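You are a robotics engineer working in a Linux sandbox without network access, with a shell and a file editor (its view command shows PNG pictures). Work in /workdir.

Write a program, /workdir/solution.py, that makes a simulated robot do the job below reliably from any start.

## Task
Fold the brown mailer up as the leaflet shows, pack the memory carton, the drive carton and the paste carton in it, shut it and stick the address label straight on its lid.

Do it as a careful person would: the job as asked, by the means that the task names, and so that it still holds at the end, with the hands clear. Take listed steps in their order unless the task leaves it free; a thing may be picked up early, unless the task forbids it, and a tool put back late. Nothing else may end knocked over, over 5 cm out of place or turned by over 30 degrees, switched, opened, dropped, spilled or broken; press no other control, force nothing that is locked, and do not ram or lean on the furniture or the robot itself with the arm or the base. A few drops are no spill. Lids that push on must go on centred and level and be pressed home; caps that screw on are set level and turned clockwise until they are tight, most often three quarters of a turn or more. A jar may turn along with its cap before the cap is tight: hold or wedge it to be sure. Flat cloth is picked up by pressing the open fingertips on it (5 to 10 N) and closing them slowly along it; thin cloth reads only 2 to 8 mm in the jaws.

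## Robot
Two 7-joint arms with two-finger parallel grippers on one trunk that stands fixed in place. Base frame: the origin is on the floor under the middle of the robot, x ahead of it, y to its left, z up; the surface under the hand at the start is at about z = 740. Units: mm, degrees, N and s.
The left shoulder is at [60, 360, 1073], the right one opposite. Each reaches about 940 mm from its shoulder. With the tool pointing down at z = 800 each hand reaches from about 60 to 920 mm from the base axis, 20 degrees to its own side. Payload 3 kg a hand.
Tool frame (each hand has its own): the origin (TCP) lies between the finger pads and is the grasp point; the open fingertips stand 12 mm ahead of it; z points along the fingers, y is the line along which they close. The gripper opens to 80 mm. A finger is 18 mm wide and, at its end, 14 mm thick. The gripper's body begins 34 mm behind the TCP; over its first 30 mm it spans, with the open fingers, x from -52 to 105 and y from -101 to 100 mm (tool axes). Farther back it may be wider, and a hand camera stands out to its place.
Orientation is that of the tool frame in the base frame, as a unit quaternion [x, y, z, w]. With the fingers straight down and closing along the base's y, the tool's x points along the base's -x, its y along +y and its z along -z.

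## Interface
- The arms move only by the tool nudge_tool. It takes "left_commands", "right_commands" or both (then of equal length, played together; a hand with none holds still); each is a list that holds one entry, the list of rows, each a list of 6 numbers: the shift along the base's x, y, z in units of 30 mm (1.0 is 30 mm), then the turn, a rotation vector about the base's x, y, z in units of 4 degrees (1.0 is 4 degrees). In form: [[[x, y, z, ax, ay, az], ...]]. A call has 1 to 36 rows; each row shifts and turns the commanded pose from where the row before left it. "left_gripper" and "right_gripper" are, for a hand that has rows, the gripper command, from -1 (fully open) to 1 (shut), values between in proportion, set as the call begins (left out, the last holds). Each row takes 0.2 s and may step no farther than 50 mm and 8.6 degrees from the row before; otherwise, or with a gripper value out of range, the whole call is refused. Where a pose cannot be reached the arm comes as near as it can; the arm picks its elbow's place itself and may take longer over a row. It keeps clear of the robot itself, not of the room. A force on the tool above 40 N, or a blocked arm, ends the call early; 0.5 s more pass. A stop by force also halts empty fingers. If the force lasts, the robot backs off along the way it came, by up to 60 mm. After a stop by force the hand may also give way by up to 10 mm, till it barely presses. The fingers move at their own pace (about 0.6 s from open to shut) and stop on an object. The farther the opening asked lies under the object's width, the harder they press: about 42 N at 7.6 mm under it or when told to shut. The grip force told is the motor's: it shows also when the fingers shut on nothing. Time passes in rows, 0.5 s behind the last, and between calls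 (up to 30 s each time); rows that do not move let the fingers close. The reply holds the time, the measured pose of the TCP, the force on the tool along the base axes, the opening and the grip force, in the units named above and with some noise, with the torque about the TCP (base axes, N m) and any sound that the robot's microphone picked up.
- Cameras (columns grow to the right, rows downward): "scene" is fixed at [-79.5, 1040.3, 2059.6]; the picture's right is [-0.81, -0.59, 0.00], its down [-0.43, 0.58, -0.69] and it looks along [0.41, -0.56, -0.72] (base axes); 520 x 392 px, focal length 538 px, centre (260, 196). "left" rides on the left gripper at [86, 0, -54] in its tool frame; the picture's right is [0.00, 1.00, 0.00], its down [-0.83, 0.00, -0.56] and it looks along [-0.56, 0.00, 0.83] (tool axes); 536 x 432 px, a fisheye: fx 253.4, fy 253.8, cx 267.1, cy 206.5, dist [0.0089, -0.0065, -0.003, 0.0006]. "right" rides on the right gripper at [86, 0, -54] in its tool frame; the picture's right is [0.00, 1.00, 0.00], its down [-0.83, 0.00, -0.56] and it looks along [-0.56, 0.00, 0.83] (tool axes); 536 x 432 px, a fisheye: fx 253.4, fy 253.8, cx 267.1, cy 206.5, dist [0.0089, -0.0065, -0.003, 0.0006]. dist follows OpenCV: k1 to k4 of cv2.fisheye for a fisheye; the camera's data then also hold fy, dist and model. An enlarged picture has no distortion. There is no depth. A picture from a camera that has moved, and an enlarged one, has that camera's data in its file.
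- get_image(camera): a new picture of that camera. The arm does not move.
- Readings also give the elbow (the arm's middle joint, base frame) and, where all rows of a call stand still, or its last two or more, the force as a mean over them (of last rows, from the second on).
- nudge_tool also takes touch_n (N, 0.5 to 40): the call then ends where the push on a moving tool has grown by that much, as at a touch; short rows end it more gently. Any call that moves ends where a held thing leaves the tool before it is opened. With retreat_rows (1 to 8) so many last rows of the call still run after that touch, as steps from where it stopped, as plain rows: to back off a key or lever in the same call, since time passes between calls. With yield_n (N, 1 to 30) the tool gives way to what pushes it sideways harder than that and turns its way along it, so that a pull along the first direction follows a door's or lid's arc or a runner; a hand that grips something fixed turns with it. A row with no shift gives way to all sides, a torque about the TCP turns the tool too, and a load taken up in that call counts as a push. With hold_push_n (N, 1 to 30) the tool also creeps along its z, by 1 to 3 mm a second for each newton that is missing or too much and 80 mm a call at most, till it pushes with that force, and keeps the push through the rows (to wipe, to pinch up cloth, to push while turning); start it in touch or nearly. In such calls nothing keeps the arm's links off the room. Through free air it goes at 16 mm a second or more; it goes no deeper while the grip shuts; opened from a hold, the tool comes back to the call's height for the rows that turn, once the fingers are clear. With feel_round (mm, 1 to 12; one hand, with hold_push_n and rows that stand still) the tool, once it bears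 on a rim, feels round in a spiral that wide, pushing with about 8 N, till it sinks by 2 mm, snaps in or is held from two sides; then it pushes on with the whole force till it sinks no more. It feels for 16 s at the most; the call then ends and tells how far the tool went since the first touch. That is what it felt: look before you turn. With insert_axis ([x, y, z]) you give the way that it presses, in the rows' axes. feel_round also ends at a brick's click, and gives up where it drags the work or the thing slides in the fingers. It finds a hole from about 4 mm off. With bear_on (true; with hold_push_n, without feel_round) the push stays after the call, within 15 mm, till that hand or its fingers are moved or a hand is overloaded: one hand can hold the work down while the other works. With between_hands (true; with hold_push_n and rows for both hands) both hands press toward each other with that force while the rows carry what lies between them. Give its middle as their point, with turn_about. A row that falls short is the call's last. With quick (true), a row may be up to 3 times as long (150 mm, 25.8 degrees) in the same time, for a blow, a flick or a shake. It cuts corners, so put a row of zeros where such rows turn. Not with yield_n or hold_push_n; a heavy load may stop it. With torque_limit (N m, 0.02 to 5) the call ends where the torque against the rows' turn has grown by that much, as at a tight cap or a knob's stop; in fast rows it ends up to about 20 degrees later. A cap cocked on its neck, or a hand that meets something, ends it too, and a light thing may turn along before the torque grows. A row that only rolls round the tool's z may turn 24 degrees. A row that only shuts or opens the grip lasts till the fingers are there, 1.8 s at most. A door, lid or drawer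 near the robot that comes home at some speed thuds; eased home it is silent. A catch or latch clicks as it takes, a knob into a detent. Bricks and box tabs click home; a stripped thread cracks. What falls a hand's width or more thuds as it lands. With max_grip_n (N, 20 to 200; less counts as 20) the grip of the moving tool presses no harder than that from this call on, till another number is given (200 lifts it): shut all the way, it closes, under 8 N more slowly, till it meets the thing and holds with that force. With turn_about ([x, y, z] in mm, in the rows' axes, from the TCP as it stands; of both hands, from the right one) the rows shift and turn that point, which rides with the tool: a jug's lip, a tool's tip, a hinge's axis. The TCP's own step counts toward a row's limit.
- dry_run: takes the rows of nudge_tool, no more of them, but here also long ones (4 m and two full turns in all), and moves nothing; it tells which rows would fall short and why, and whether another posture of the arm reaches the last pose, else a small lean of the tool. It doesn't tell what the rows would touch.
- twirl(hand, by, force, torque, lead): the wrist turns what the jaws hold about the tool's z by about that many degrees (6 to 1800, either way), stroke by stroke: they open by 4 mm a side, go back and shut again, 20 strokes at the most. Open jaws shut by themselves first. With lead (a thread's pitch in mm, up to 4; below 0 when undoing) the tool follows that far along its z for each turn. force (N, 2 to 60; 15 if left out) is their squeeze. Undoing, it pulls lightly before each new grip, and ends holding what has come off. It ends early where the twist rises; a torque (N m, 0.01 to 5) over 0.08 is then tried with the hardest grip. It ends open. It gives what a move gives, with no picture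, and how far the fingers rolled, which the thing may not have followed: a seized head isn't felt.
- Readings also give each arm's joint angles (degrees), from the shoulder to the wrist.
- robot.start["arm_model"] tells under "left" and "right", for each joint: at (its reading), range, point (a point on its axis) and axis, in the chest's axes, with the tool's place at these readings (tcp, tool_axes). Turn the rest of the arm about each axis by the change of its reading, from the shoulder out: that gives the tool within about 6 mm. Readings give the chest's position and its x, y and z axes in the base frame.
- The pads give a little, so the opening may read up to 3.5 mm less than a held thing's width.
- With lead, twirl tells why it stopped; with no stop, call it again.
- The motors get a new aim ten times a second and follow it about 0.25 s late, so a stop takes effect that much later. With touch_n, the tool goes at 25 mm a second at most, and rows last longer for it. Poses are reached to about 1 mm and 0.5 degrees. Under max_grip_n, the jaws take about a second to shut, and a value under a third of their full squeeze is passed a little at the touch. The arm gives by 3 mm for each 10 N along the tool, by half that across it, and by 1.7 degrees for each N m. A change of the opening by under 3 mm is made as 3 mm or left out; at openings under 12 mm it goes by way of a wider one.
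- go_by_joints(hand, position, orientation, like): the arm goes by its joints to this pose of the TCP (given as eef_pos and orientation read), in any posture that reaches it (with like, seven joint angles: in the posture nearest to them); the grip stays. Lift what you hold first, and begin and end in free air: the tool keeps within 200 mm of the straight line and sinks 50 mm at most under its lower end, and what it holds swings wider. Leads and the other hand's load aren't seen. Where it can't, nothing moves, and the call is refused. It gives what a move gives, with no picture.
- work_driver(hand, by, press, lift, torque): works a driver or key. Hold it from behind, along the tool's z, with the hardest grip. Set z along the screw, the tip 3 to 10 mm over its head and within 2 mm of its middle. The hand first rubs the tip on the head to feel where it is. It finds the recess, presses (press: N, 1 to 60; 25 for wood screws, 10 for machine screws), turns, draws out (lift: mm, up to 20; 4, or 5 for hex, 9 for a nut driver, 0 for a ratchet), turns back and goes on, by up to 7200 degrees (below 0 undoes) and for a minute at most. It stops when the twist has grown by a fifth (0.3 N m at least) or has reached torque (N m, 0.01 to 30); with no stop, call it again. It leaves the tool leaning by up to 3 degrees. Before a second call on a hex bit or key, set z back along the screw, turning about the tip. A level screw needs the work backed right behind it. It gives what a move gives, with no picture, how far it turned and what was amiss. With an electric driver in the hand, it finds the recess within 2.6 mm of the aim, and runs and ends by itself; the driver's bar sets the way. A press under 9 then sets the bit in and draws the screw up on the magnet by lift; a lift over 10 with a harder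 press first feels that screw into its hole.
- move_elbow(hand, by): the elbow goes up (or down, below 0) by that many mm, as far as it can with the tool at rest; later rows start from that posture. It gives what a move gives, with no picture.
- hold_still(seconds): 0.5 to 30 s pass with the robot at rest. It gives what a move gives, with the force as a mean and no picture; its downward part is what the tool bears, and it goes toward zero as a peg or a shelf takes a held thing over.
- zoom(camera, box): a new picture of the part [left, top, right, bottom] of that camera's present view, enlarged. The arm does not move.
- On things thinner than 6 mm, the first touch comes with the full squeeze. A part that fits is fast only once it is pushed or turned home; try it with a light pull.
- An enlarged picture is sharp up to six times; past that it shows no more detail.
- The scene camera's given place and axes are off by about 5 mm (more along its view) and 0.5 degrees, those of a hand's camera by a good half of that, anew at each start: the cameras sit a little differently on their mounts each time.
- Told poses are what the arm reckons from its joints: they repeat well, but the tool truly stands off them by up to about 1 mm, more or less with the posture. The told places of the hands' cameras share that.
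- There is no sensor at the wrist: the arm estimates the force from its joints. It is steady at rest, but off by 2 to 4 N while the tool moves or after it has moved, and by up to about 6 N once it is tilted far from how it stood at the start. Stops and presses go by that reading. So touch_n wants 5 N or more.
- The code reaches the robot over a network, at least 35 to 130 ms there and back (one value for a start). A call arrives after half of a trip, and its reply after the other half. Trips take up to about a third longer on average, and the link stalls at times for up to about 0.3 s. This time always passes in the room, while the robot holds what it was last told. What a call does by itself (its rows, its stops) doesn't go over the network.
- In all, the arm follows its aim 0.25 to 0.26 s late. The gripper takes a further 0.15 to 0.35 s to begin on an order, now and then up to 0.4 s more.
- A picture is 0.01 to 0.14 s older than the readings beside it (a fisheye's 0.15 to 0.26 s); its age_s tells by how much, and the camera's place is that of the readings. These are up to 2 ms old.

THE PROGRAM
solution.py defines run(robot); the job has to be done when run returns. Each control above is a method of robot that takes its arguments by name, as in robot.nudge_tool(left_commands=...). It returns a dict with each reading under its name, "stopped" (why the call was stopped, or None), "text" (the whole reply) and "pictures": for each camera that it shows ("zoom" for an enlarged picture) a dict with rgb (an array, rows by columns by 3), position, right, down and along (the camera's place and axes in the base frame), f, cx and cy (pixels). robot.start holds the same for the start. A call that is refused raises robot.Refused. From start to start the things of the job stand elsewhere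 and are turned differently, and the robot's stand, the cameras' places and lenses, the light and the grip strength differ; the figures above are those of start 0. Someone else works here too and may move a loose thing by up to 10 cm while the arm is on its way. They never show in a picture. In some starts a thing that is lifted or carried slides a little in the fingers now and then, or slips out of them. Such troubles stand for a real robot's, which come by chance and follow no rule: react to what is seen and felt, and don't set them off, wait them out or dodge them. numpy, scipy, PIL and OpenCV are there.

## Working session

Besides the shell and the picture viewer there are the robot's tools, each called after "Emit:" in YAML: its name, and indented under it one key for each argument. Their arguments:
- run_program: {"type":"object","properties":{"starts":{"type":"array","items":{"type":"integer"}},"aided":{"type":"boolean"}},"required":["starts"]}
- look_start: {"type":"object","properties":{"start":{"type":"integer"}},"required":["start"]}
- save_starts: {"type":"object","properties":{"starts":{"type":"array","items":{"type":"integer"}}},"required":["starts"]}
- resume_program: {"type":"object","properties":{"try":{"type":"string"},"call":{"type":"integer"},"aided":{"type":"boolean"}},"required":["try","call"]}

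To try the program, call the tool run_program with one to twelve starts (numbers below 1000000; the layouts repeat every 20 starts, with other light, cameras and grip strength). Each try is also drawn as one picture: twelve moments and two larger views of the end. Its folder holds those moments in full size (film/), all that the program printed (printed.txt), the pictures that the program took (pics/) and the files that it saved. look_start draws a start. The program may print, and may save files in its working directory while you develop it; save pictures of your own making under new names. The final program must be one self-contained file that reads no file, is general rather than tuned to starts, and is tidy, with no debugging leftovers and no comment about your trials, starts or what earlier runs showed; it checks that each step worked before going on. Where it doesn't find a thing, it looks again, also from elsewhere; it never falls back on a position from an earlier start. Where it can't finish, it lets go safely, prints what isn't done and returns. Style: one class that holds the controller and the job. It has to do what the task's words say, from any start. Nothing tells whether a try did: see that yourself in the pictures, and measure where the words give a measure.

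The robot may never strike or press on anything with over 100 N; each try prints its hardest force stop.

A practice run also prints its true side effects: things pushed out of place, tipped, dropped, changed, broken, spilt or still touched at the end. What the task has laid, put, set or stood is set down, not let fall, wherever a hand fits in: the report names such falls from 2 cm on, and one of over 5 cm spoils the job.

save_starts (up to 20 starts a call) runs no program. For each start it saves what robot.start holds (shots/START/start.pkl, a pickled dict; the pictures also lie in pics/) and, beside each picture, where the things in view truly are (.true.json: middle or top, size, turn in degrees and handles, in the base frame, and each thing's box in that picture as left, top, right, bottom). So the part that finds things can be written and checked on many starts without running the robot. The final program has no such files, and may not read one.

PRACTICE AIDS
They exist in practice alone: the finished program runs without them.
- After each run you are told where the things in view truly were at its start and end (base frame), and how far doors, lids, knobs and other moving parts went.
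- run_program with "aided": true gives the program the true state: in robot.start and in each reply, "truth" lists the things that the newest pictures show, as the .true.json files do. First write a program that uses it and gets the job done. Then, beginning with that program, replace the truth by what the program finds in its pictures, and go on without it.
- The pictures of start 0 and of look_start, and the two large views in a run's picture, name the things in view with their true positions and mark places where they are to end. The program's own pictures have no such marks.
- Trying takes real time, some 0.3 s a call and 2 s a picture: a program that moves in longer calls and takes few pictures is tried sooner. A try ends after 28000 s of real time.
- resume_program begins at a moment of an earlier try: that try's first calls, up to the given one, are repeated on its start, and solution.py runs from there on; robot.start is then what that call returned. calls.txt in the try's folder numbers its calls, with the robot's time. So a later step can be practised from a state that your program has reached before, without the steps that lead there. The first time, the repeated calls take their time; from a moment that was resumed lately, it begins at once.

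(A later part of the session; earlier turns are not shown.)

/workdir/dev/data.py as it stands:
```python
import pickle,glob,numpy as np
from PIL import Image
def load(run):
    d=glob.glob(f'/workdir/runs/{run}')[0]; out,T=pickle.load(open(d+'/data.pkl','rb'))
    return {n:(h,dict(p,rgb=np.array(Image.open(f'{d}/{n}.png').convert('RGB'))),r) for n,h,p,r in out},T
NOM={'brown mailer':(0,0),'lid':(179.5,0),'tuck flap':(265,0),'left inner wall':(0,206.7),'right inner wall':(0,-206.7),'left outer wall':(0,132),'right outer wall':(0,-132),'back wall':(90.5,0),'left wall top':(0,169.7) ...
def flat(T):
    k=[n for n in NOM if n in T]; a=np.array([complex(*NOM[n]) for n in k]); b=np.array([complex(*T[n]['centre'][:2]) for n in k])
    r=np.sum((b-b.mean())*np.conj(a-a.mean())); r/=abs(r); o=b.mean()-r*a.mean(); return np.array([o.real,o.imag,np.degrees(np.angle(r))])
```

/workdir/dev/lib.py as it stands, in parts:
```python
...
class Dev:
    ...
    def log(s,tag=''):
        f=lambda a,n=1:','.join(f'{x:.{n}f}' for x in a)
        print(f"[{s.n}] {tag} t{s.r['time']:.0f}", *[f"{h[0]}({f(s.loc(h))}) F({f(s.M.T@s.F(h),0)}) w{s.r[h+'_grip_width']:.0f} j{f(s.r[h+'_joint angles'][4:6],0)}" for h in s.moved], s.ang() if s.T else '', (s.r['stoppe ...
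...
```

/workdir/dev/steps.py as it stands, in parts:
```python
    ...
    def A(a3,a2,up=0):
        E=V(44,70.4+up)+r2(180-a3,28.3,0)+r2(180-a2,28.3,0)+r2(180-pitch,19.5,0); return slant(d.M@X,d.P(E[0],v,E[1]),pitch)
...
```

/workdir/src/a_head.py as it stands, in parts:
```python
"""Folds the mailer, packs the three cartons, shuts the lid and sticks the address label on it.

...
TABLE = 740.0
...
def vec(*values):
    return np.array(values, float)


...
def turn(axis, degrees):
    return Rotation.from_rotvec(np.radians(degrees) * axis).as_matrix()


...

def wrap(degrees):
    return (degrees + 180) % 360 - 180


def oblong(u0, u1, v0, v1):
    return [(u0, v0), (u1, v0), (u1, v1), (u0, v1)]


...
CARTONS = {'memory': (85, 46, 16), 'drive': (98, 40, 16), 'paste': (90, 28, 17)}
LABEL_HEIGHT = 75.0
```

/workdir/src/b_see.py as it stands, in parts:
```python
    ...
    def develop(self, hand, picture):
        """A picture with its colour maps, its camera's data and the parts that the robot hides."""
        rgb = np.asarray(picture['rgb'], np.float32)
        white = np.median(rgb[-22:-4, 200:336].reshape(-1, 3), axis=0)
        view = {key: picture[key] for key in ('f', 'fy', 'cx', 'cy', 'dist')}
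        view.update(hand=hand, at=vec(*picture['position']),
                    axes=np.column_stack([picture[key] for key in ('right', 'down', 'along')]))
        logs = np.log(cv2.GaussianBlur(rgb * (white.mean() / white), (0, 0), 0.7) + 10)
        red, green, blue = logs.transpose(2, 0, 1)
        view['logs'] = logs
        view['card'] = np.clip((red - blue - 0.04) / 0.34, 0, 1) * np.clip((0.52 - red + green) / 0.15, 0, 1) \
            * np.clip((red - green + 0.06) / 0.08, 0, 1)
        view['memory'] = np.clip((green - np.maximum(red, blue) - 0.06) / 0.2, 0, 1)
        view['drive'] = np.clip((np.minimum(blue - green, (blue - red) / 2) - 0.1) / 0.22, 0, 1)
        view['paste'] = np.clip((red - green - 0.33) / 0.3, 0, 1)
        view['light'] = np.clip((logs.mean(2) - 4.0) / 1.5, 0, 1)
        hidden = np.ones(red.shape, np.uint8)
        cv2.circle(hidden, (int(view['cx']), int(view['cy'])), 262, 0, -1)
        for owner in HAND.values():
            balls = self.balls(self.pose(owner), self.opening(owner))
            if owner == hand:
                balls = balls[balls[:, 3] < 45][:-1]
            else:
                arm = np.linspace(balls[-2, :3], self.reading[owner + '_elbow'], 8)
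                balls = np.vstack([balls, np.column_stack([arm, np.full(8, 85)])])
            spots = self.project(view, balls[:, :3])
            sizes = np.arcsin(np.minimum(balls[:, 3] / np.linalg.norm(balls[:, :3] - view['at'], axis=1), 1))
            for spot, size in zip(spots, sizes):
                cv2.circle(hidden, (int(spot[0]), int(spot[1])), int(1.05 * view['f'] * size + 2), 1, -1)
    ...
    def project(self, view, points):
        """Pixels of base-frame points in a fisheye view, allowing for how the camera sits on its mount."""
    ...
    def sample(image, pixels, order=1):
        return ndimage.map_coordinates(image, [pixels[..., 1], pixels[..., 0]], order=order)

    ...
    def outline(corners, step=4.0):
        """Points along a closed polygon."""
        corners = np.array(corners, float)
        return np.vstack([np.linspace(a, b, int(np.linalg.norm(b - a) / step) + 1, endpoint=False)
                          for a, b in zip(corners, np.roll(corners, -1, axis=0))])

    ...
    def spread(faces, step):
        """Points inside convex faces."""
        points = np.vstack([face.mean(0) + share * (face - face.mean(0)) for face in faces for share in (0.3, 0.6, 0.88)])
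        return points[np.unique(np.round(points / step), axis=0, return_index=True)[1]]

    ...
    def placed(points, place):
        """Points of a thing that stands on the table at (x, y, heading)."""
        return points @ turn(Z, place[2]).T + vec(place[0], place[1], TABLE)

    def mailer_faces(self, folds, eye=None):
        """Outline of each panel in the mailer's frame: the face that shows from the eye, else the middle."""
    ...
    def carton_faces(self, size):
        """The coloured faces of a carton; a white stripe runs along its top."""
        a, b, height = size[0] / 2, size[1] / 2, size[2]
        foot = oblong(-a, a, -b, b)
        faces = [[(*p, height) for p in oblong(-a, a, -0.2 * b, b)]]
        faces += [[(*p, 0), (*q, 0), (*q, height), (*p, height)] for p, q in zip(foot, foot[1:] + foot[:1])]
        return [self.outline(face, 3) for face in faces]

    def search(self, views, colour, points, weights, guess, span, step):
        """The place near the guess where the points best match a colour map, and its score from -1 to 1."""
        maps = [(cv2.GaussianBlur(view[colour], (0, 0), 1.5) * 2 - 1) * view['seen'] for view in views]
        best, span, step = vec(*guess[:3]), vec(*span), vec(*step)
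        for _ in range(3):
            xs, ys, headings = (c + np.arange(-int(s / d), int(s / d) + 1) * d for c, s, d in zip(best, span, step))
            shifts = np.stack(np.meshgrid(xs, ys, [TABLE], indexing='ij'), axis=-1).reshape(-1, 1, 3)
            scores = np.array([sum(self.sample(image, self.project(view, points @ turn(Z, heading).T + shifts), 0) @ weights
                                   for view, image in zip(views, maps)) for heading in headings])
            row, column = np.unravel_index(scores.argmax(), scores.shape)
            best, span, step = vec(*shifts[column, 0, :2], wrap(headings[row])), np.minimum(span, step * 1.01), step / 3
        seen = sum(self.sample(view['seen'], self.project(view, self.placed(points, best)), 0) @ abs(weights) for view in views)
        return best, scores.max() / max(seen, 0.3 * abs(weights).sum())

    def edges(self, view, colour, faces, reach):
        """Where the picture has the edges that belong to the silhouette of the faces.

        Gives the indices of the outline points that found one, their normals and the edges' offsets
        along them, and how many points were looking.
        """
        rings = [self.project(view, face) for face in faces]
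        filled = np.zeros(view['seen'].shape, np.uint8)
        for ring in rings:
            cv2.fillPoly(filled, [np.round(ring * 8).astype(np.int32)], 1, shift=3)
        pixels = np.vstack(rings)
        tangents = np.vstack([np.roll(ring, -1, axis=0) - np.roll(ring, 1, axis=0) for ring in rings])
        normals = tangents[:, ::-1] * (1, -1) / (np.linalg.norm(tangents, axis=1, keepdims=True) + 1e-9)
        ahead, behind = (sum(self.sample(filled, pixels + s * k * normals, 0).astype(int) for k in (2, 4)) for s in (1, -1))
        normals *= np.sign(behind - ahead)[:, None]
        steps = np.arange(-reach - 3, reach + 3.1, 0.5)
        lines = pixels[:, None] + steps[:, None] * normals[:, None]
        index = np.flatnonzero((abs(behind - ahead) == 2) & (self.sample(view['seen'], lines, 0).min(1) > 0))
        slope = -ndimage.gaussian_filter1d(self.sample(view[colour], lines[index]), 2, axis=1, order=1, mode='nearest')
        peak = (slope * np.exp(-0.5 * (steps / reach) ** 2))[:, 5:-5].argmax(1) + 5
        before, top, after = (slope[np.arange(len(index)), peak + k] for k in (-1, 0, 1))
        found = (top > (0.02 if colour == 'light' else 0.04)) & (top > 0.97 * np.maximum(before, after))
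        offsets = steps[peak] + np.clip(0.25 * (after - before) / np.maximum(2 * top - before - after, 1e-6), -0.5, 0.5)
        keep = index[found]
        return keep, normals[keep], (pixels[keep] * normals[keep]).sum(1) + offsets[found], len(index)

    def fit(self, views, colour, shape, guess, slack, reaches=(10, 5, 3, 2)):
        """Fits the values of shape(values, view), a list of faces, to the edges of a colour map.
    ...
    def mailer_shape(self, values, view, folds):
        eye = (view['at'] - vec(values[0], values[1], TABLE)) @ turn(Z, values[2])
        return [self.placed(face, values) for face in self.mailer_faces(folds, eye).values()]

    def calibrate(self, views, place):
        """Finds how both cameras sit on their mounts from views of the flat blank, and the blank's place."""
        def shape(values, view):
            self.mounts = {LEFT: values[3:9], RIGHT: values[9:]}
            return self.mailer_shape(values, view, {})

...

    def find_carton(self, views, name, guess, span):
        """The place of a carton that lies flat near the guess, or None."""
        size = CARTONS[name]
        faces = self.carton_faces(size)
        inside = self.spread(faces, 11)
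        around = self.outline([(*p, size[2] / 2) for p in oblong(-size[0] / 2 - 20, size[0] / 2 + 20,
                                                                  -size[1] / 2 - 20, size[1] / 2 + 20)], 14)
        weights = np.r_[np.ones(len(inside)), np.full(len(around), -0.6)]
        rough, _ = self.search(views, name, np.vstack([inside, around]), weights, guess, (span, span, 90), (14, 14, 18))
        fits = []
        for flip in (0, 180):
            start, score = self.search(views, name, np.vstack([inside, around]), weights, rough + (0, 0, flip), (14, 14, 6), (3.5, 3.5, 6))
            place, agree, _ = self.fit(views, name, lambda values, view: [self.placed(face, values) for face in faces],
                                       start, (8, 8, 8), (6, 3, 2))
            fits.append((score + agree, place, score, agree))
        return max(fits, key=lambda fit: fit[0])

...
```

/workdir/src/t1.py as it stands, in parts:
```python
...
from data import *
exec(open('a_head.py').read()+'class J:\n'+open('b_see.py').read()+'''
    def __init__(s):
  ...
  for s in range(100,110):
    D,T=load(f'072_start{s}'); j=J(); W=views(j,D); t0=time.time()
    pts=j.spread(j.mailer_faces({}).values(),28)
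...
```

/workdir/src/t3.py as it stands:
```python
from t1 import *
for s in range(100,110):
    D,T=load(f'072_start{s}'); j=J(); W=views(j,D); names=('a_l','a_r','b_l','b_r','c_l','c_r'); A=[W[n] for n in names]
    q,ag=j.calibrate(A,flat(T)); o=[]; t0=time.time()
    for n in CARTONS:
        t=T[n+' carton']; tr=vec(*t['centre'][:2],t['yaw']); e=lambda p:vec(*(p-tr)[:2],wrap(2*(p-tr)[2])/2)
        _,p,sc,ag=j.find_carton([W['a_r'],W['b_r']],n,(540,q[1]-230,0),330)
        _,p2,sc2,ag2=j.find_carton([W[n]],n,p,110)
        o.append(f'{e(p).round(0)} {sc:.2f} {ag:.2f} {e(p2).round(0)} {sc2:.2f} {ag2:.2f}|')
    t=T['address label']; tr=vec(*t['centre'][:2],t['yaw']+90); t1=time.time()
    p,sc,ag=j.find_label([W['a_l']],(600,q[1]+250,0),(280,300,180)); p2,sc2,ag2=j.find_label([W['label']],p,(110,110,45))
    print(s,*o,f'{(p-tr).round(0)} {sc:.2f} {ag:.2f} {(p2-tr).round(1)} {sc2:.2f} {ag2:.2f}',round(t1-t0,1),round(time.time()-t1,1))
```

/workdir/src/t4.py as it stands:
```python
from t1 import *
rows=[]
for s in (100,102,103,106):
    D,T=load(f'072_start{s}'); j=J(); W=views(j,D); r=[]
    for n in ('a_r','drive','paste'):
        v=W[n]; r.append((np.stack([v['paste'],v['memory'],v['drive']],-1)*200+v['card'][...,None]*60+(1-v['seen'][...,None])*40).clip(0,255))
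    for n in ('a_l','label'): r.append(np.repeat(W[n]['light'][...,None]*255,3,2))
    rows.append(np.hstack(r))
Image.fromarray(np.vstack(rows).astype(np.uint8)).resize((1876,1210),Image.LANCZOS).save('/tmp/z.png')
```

View /tmp/z.png

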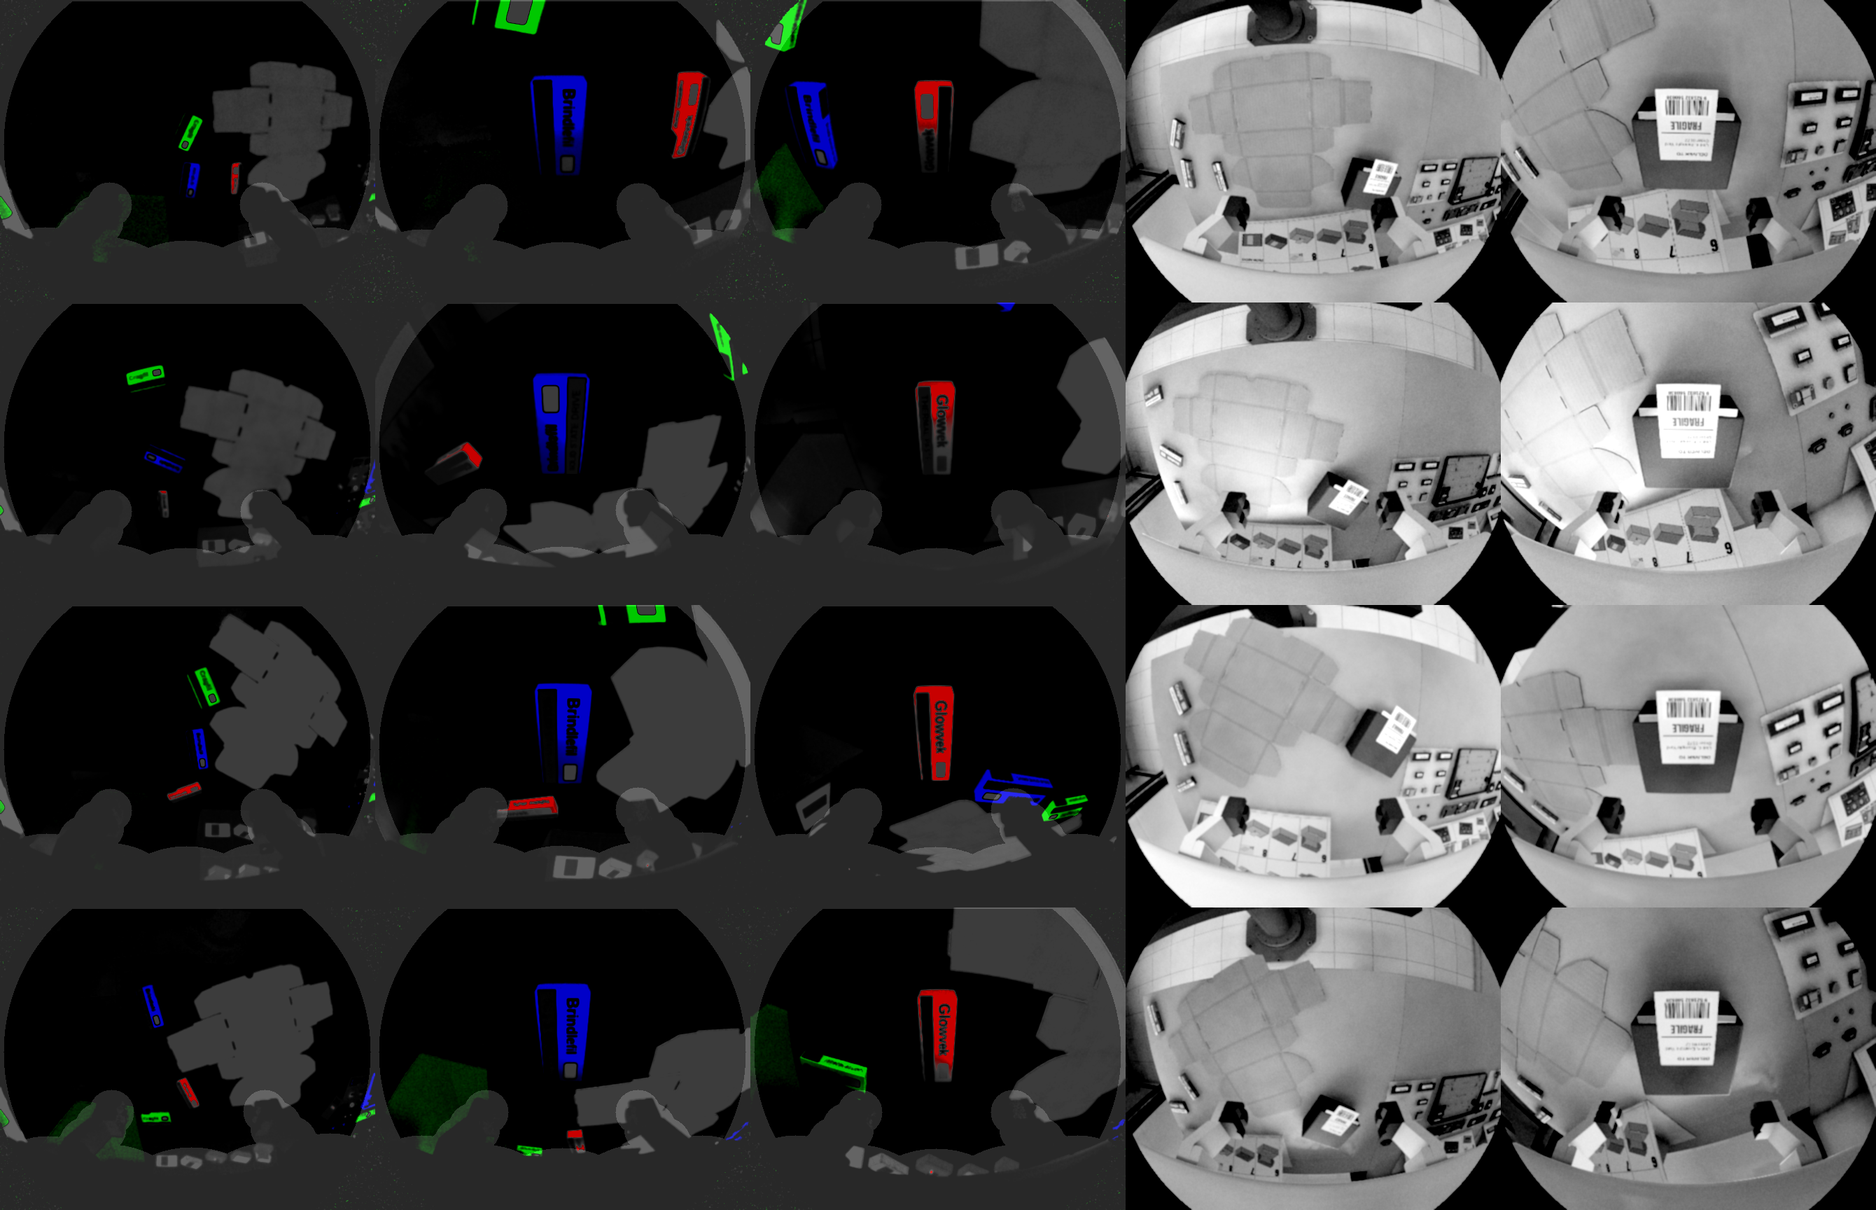

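```bash
cd /workdir/src; python3 - <<'E'
s=open('b_see.py').read()
a=s.index("        logs = np.log("); b=s.index("        hidden = np.ones")
s=s[:a]+'''        logs = np.log(cv2.GaussianBlur(rgb * (white.mean() / white), (0, 0), 0.7) + 10)
        patch = logs[20:290:3, 110:430:3].reshape(-1, 3)
        greys = patch[np.ptp(patch, axis=1) < 0.16]
        if len(greys) > 500:
            logs -= np.median(greys - greys.mean(1, keepdims=True), axis=0)
        red, green, blue = logs.transpose(2, 0, 1)
        view['logs'] = logs
        view['card'] = ramp(red - blue, 0.06, 0.42) * ramp(green - blue - 0.5 * (red - green), -0.02, 0.06) \\
            * ramp(red - green, -0.06, 0.02)
        view['memory'] = ramp(green - np.maximum(red, blue), 0.08, 0.24)
        view['drive'] = ramp(np.minimum(blue - green, (blue - red) / 2), 0.04, 0.18)
        view['paste'] = ramp(red - green - 1.5 * np.maximum(green - blue, 0), 0.05, 0.22)
        view['light'] = ramp(logs.mean(2) - np.median(patch), -0.6, 0.6)
'''+s[b:]
a=s.index("        weights = np.r_[np.ones(len(inside))"); b=s.index("        rough, _ =")
s=s[:a]+"        weights = np.r_[np.full(len(inside), 1 / len(inside)), np.full(len(around), -1 / len(around))]\n"+s[b:]
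open('b_see.py','w').write(s)
s=open('a_head.py').read()
s=s.replace("def wrap(","def ramp(values, low, high):\n    return np.clip((values - low) / (high - low), 0, 1)\n\n\ndef wrap(")
open('a_head.py','w').write(s)
E
sed -i 's/(280,300,180)/(280,300,60)/' t3.py; python3 t3.py; python3 t4.py
```

```text
100 [ 0. -0.  1.] 0.56 0.75 [ 0. -0.  0.] 0.57 0.67| [2. 0. 0.] 0.53 0.73 [-16.   1.   1.] 0.58 0.42| [ 2.  0. -0.] 0.59 0.70 [ 1. -2.  0.] 0.83 0.60| [ -7.   1. -62.] 0.58 0.20 [-1.1 -0.4 -0.5] 0.69 0.57 2.6 0.1
101 [-1. -0. -0.] 0.51 0.86 [-0.  0. -0.] 0.73 0.81| [-0. -1.  0.] 0.54 0.80 [ 0. -0. -0.] 0.75 0.71| [-0. -2.  2.] 0.66 0.58 [ 1. -2. -1.] 0.75 0.62| [ -8.  -2. -41.] 0.61 0.15 [-1.4 -0.6 -0.8] 0.73 0.42 2.0 0.1
102 [-0. -1. -0.] 0.51 0.77 [-0.  0. -0.] 0.74 0.75| [1. 0. 0.] 0.62 0.85 [-0.  0. -0.] 0.75 0.75| [3. 3. 0.] 0.50 0.65 [1. 1. 1.] 0.71 0.53| [-7.  1.  1.] 0.65 0.98 [-2.  -0.3  0. ] 0.65 0.52 2.2 0.1
103 [1. 0. 0.] 0.55 0.90 [ 2. -0.  0.] 0.72 0.73| [ 1.  2. -0.] 0.62 0.78 [ 2.  0. -0.] 0.69 0.78| [-0.  1.  0.] 0.62 0.47 [1. 1. 0.] 0.73 0.61| [0. 1. 1.] 0.78 0.55 [0.  2.1 0.9] 0.76 0.47 2.3 0.1
104 [-1.  1.  1.] 0.47 0.77 [1. 1. 1.] 0.73 0.79| [1. 0. 0.] 0.70 0.81 [-1.  1. -0.] 0.80 0.66| [1. 1. 0.] 0.70 0.76 [-0.  2.  1.] 0.81 0.52| [-2. -3. -1.] 0.68 0.97 [-0.3  1.4 -0.2] 0.70 0.49 2.2 0.1
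105 [-1. -1.  1.] 0.45 0.65 [0. 0. 0.] 0.77 0.73| [-2. -3.  0.] 0.63 0.66 [-1. -1. -1.] 0.65 0.60| [ 1.  2. -0.] 0.66 0.73 [ 0.  1. -1.] 0.82 0.62| [-1.  2. -0.] 0.72 1.00 [ 0.1  2.4 -0.2] 0.68 0.54 2.4 0.1
106 [-17.  -1.   0.] 0.38 0.33 [ 1. -1.  1.] 0.77 0.78| [-2. -2.  0.] 0.64 0.51 [-1. -2.  1.] 0.73 0.72| [2. 1. 1.] 0.65 0.56 [-1. -0.  1.] 0.79 0.55| [-4.  1. -0.] 0.46 0.81 [-0.4 -1.8  0.2] 0.71 0.35 1.9 0.1
107 [-1.  0. -0.] 0.62 0.89 [-0. -0. -0.] 0.80 0.86| [-6. 29. -1.] 0.33 0.66 [ 1. -0. -0.] 0.79 0.74| [1. 0. 0.] 0.74 0.74 [0. 1. 0.] 0.77 0.76| [  8.   4. -63.] 0.62 0.17 [-0.1  0.2 -0.7] 0.58 0.43 2.0 0.1
108 [ 1. -0.  1.] 0.59 0.88 [1. 0. 1.] 0.78 0.81| [ 1.  1. -0.] 0.59 0.83 [-1. -2. -0.] 0.78 0.60| [ 2. -0.  0.] 0.73 0.67 [ 0. -1.  0.] 0.88 0.56| [-1.  0. -0.] 0.73 0.70 [1.5 0.6 0.2] 0.70 0.49 2.1 0.1
109 [-1. -0.  0.] 0.50 0.59 [-0. -0. -0.] 0.66 0.73| [-3. -1.  1.] 0.52 0.75 [-1.  1. -1.] 0.67 0.59| [ 2. -2.  1.] 0.70 0.71 [ 1. -1. -1.] 0.82 0.43| [-2.  0. -0.] 0.66 0.97 [-0.   1.4  0.1] 0.79 0.67 1.9 0.1
```

View /tmp/z.png

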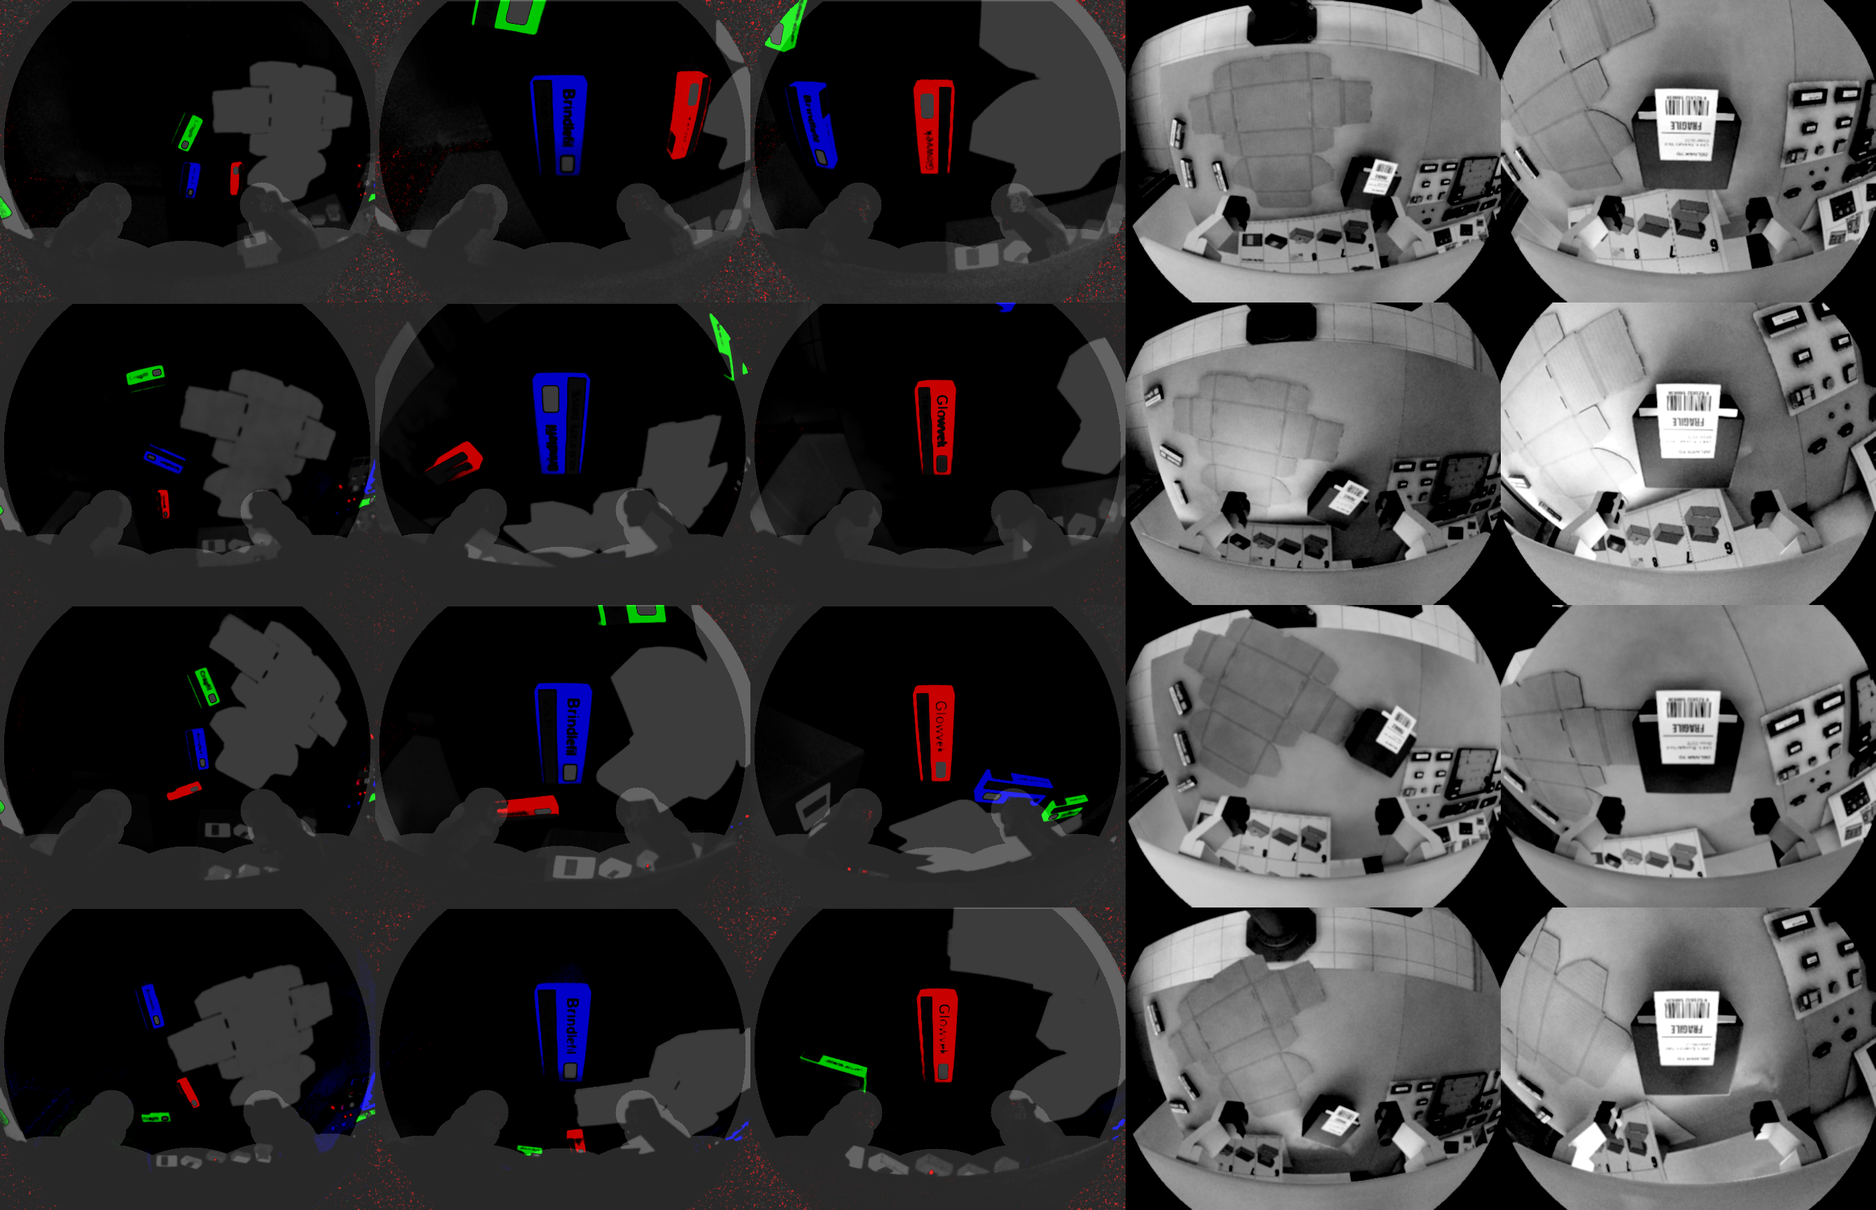

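```bash
cd /workdir/src; python3 - <<'E'
s=open('b_see.py').read()
a=s.index("    def search("); b=s.index("    def edges(")
s=s[:a]+'''    def locate(self, views, colour, shape, inside, outside, guess, span, step, tries=4):
        """Looks for a thing within the span (x, y, heading) of the guess.

        The inside points should show the colour and the outside ones should not. Gives its place
        and a score, which is above 0.5 for a good match.
        """
        maps = [(cv2.GaussianBlur(view[colour], (0, 0), 1.5) * 2 - 1) * view['seen'] for view in views]
        points = np.vstack([inside, outside])
        weights = np.r_[np.full(len(inside), 0.5 / len(inside)), np.full(len(outside), -0.5 / len(outside))]

        def ranked(centre, span, step):
            xs, ys, headings = (c + np.arange(-int(s / d), int(s / d) + 1) * d for c, s, d in zip(centre, span, step))
            shifts = np.stack(np.meshgrid(xs, ys, [TABLE], indexing='ij'), axis=-1).reshape(-1, 1, 3)
            scores = np.array([sum(self.sample(image, self.project(view, points @ turn(Z, heading).T + shifts), 0) @ weights
                                   for view, image in zip(views, maps)) for heading in headings])
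            return [(scores[k].max(), vec(*shifts[scores[k].argmax(), 0, :2], wrap(headings[k])))
                    for k in np.argsort(-scores.max(1))]

        step, found = vec(*step), []
        for _, start in ranked(guess, span, step)[:tries]:
            start = ranked(start, step * 1.01, step / 3)[0][1]
            place, agree, _ = self.fit(views, colour, shape, start, (10, 10, 8))
            seen = sum(self.sample(view['seen'], self.project(view, self.placed(points, place)), 0) @ abs(weights) for view in views)
            found.append(((ranked(place, (0, 0, 0), step)[0][0] / max(seen, 0.4) + agree) / 2, place))
        score, place = max(found, key=lambda entry: entry[0])
        return place, score

'''+s[b:]
a=s.index("    def find_carton(")
s=s[:a]+'''    def find_blank(self, views, folds, guess, span):
        inside = self.spread(self.mailer_faces(folds).values(), 28)
        outside = self.outline([(*p, 0) for p in oblong(-150, 320, -265, 265)], 60)
        return self.locate(views, 'card', lambda values, view: self.mailer_shape(values, view, folds),
                           inside, outside, guess, span, (24, 24, 10), 2)

    def find_carton(self, views, name, guess, span):
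        length, width, height = CARTONS[name]
        faces = self.carton_faces(CARTONS[name])
        outside = self.outline([(*p, height / 2) for p in oblong(-length / 2 - 14, length / 2 + 14, -width / 2 - 14, width / 2 + 14)], 14)
        return self.locate(views, name, lambda values, view: [self.placed(face, values) for face in faces],
                           self.spread(faces, 11), outside, guess, (span, span, 170), (12, 12, 20))

    def find_label(self, views, guess, span):
        """The label lies on the black feeder; its heading runs from its free end toward the feeder."""
        face = self.outline([(*p, LABEL_HEIGHT) for p in oblong(-42.5, 42.5, -30, 30)], 3)
        dark = [(u, v, LABEL_HEIGHT) for u in range(-2, 95, 12) for v in range(-48, 49, 12) if abs(v) > 38 or u > 50]
        return self.locate(views, 'light', lambda values, view: [self.placed(face, values)],
                           self.spread([face], 11), dark, guess, span, (14, 14, 14), 6)

    def bare_table(self, views):
        """Which cells of the table's grid are bare table or lie under the blank."""
        ring = self.placed(self.outline([(*p, 0) for p in oblong(-100, 270, -200, 200)], 10), self.place)
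        votes = np.zeros(GRID.shape[:2])
        for view in views:
            logs = cv2.GaussianBlur(view['logs'], (0, 0), 1.2)
            slope = np.hypot(*(cv2.Sobel(logs, cv2.CV_32F, 1 - k, k) / 8 for k in (0, 1))).max(2)
            smooth = (slope < 0.009) & (view['seen'] > 0) & (view['card'] < 0.3)
            patches, _ = ndimage.label(ndimage.binary_opening(smooth, iterations=2))
            hits = np.bincount(self.sample(patches, self.project(view, ring), 0), minlength=patches.max() + 1)
            hits[0] = 0
            bare = ndimage.binary_dilation((hits >= 4)[patches], iterations=3) | (view['card'] > 0.8)
            pixels = self.project(view, GRID)
            votes += self.sample(view['seen'], pixels, 0) * (2.0 * self.sample(bare, pixels, 0) - 1)
        return votes
'''
s=s.replace("        view['light'] = ramp(logs.mean(2) - np.median(patch), -0.6, 0.6)\n","""        for name in CARTONS:
            view[name] = np.maximum(view[name], ndimage.binary_fill_holes(view[name] > 0.5) & ~ndimage.binary_dilation(view[name] <= 0.5, border_value=0) | (ndimage.binary_fill_holes(view[name] > 0.5) & (view[name] <= 0.5)))
        view['light'] = ramp(np.exp(logs.mean(2) - np.median(patch)), 0.45, 1.55)
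""")
s=s.replace("np.maximum(view[name], ndimage.binary_fill_holes(view[name] > 0.5) & ~ndimage.binary_dilation(view[name] <= 0.5, border_value=0) | (ndimage.binary_fill_holes(view[name] > 0.5) & (view[name] <= 0.5)))","np.maximum(view[name], ndimage.binary_erosion(ndimage.binary_fill_holes(view[name] > 0.5)))")
open('b_see.py','w').write(s)
s=open('a_head.py').read()
s+="CELL = 5.0\nGRID = np.stack(np.meshgrid(np.arange(100, 1100, CELL), np.arange(-650, 750, CELL), [TABLE], indexing='ij'), axis=-1)[:, :, 0]\n\n"
open('a_head.py','w').write(s)
E
cat > t3.py <<'E'
from t1 import *
ims=[]
for s in range(100,110):
    D,T=load(f'072_start{s}'); j=J(); W=views(j,D); names=('a_l','a_r','b_l','b_r','c_l','c_r'); A=[W[n] for n in names]; t0=time.time()
    p,sc=j.find_blank(A[:2],{},(480,50,0),(240,330,175))
    q,ag=j.calibrate(A,p); o=[f'{(q-flat(T)).round(1)} {sc:.2f} {ag:.2f}']; t1=time.time(); j.place=q
    for n in CARTONS:
        t=T[n+' carton']; tr=vec(*t['centre'][:2],t['yaw']); e=lambda p:vec(*(p-tr)[:2],wrap(2*(p-tr)[2])/2)
        p,sc=j.find_carton(A[1::2],n,(540,q[1]-230,0),330)
        p2,sc2=j.find_carton([W[n]],n,p,110)
        o.append(f'{e(p).round(0)} {sc:.2f} {e(p2).round(0)} {sc2:.2f}|')
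    t=T['address label']; tr=vec(*t['centre'][:2],t['yaw']+90); t2=time.time()
    p,sc=j.find_label(A[::2],(600,q[1]+250,0),(280,300,60)); p2,sc2=j.find_label([W['label']],p,(110,110,45))
    print(s,*o,f'{(p-tr).round(0)} {sc:.2f} {(p2-tr).round(1)} {sc2:.2f}',round(t1-t0),round(t2-t1),round(time.time()-t2))
    v=j.bare_table(A); px=j.project(A[1],GRID); c=cv2.remap(A[1]['rgb'],px[...,0].astype('f'),px[...,1].astype('f'),1)
    ims.append(np.vstack([c[::-1,::-1],np.repeat((128+v*21)[::-1,::-1,None],3,2)]))
Image.fromarray(np.vstack([np.hstack(ims[:5]),np.hstack(ims[5:])]).astype(np.uint8)).save('/tmp/z.png')
E
python3 t3.py
```

```text
100 [0.8 0.1 0.1] 0.82 0.88 [ 0. -1.  1.] 0.59 [ 0. -0.  0.] 0.59| [2. 0. 1.] 0.61 [ 1. -1. -0.] 0.72| [ 2.  0. -1.] 0.63 [ 1. -1. -0.] 0.74| [ 0.  0. -0.] 0.76 [-1.2 -0.9 -1.5] 0.65 2 6 1
101 [-0.3  0.1 -0.2] 0.81 0.87 [-2. -1. -1.] 0.69 [-0.  0. -0.] 0.81| [-0. -1.  0.] 0.70 [-0. -0. -0.] 0.77| [-0.  0.  1.] 0.59 [-1. -1. -0.] 0.67| [ 1. -2. -0.] 0.74 [-0.9  0.6 -0.3] 0.60 2 5 1
102 [-1.   0.7  0.3] 0.83 0.83 [-0. -1.  0.] 0.69 [-0.  0. -0.] 0.77| [ 0. -0.  0.] 0.73 [-0.  0.  0.] 0.82| [2. 3. 0.] 0.58 [1. 1. 1.] 0.60| [-2.  2. -0.] 0.61 [-2.3 -0.8 -0.3] 0.61 2 5 1
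103 [ 1.1  1.8 -0. ] 0.86 0.79 [1. 0. 0.] 0.59 [ 2. -0.  0.] 0.76| [ 1.  2. -0.] 0.67 [ 2.  0. -0.] 0.78| [-0.  1.  0.] 0.56 [1. 1. 0.] 0.66| [2. 1. 1.] 0.72 [-0.3  1.2 -0.7] 0.62 2 5 1
104 [-0.9 -0.3  0.2] 0.80 0.84 [-1. -2. -1.] 0.60 [1. 1. 1.] 0.77| [ 0. -0. -0.] 0.70 [-1.  1.  0.] 0.78| [1. 1. 0.] 0.71 [-1.  0.  0.] 0.64| [-1. -0. -0.] 0.67 [-0.3  1.3 -0.3] 0.58 2 5 1
105 [-0.2 -0.1  0. ] 0.76 0.87 [-1. -1.  1.] 0.57 [0. 0. 0.] 0.76| [-1. -3.  0.] 0.71 [-1. -1. -1.] 0.64| [ 2.  1. -0.] 0.71 [ 0.  1. -1.] 0.74| [-0.  2. -0.] 0.83 [ 0.2  2.1 -0.6] 0.64 2 6 1
106 [ 0.1 -2.5  0.5] 0.79 0.75 [-18.  -1.   1.] 0.42 [ 1. -1.  1.] 0.82| [ 1. -2.  0.] 0.60 [-1. -2.  1.] 0.71| [-0. -0.  1.] 0.61 [-1. -0.  1.] 0.63| [-3.  0.  1.] 0.69 [ 0.4 -0.5  0.5] 0.59 2 6 1
107 [ 1.2 -0.3 -0.1] 0.79 0.90 [-1. -0.  0.] 0.70 [-0. -0. -0.] 0.84| [ 1. -1. -0.] 0.55 [ 1. -0. -0.] 0.80| [ 1. -0.  1.] 0.66 [ 0.  1. -0.] 0.75| [ 2.  0. -0.] 0.69 [-0.   0.3 -0.4] 0.52 2 7 1
108 [-0.4  0.4  0.1] 0.77 0.85 [0. 0. 1.] 0.68 [1. 0. 1.] 0.82| [ 1.  1. -0.] 0.71 [-1. -2. -0.] 0.72| [ 1. -0.  0.] 0.72 [ 0. -1.  0.] 0.69| [-0.  1. -1.] 0.80 [1.7 0.1 0.7] 0.66 3 7 1
109 [-0.5 -0.2 -0.1] 0.85 0.85 [-1. -1. -1.] 0.59 [-0. -0. -0.] 0.70| [-3. -1.  1.] 0.65 [-1.  1. -1.] 0.64| [ 2. -2.  1.] 0.70 [-1.  1. -0.] 0.63| [-1.  0. -1.] 0.73 [ 0.2  1.2 -0.1] 0.87 3 5 1
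```

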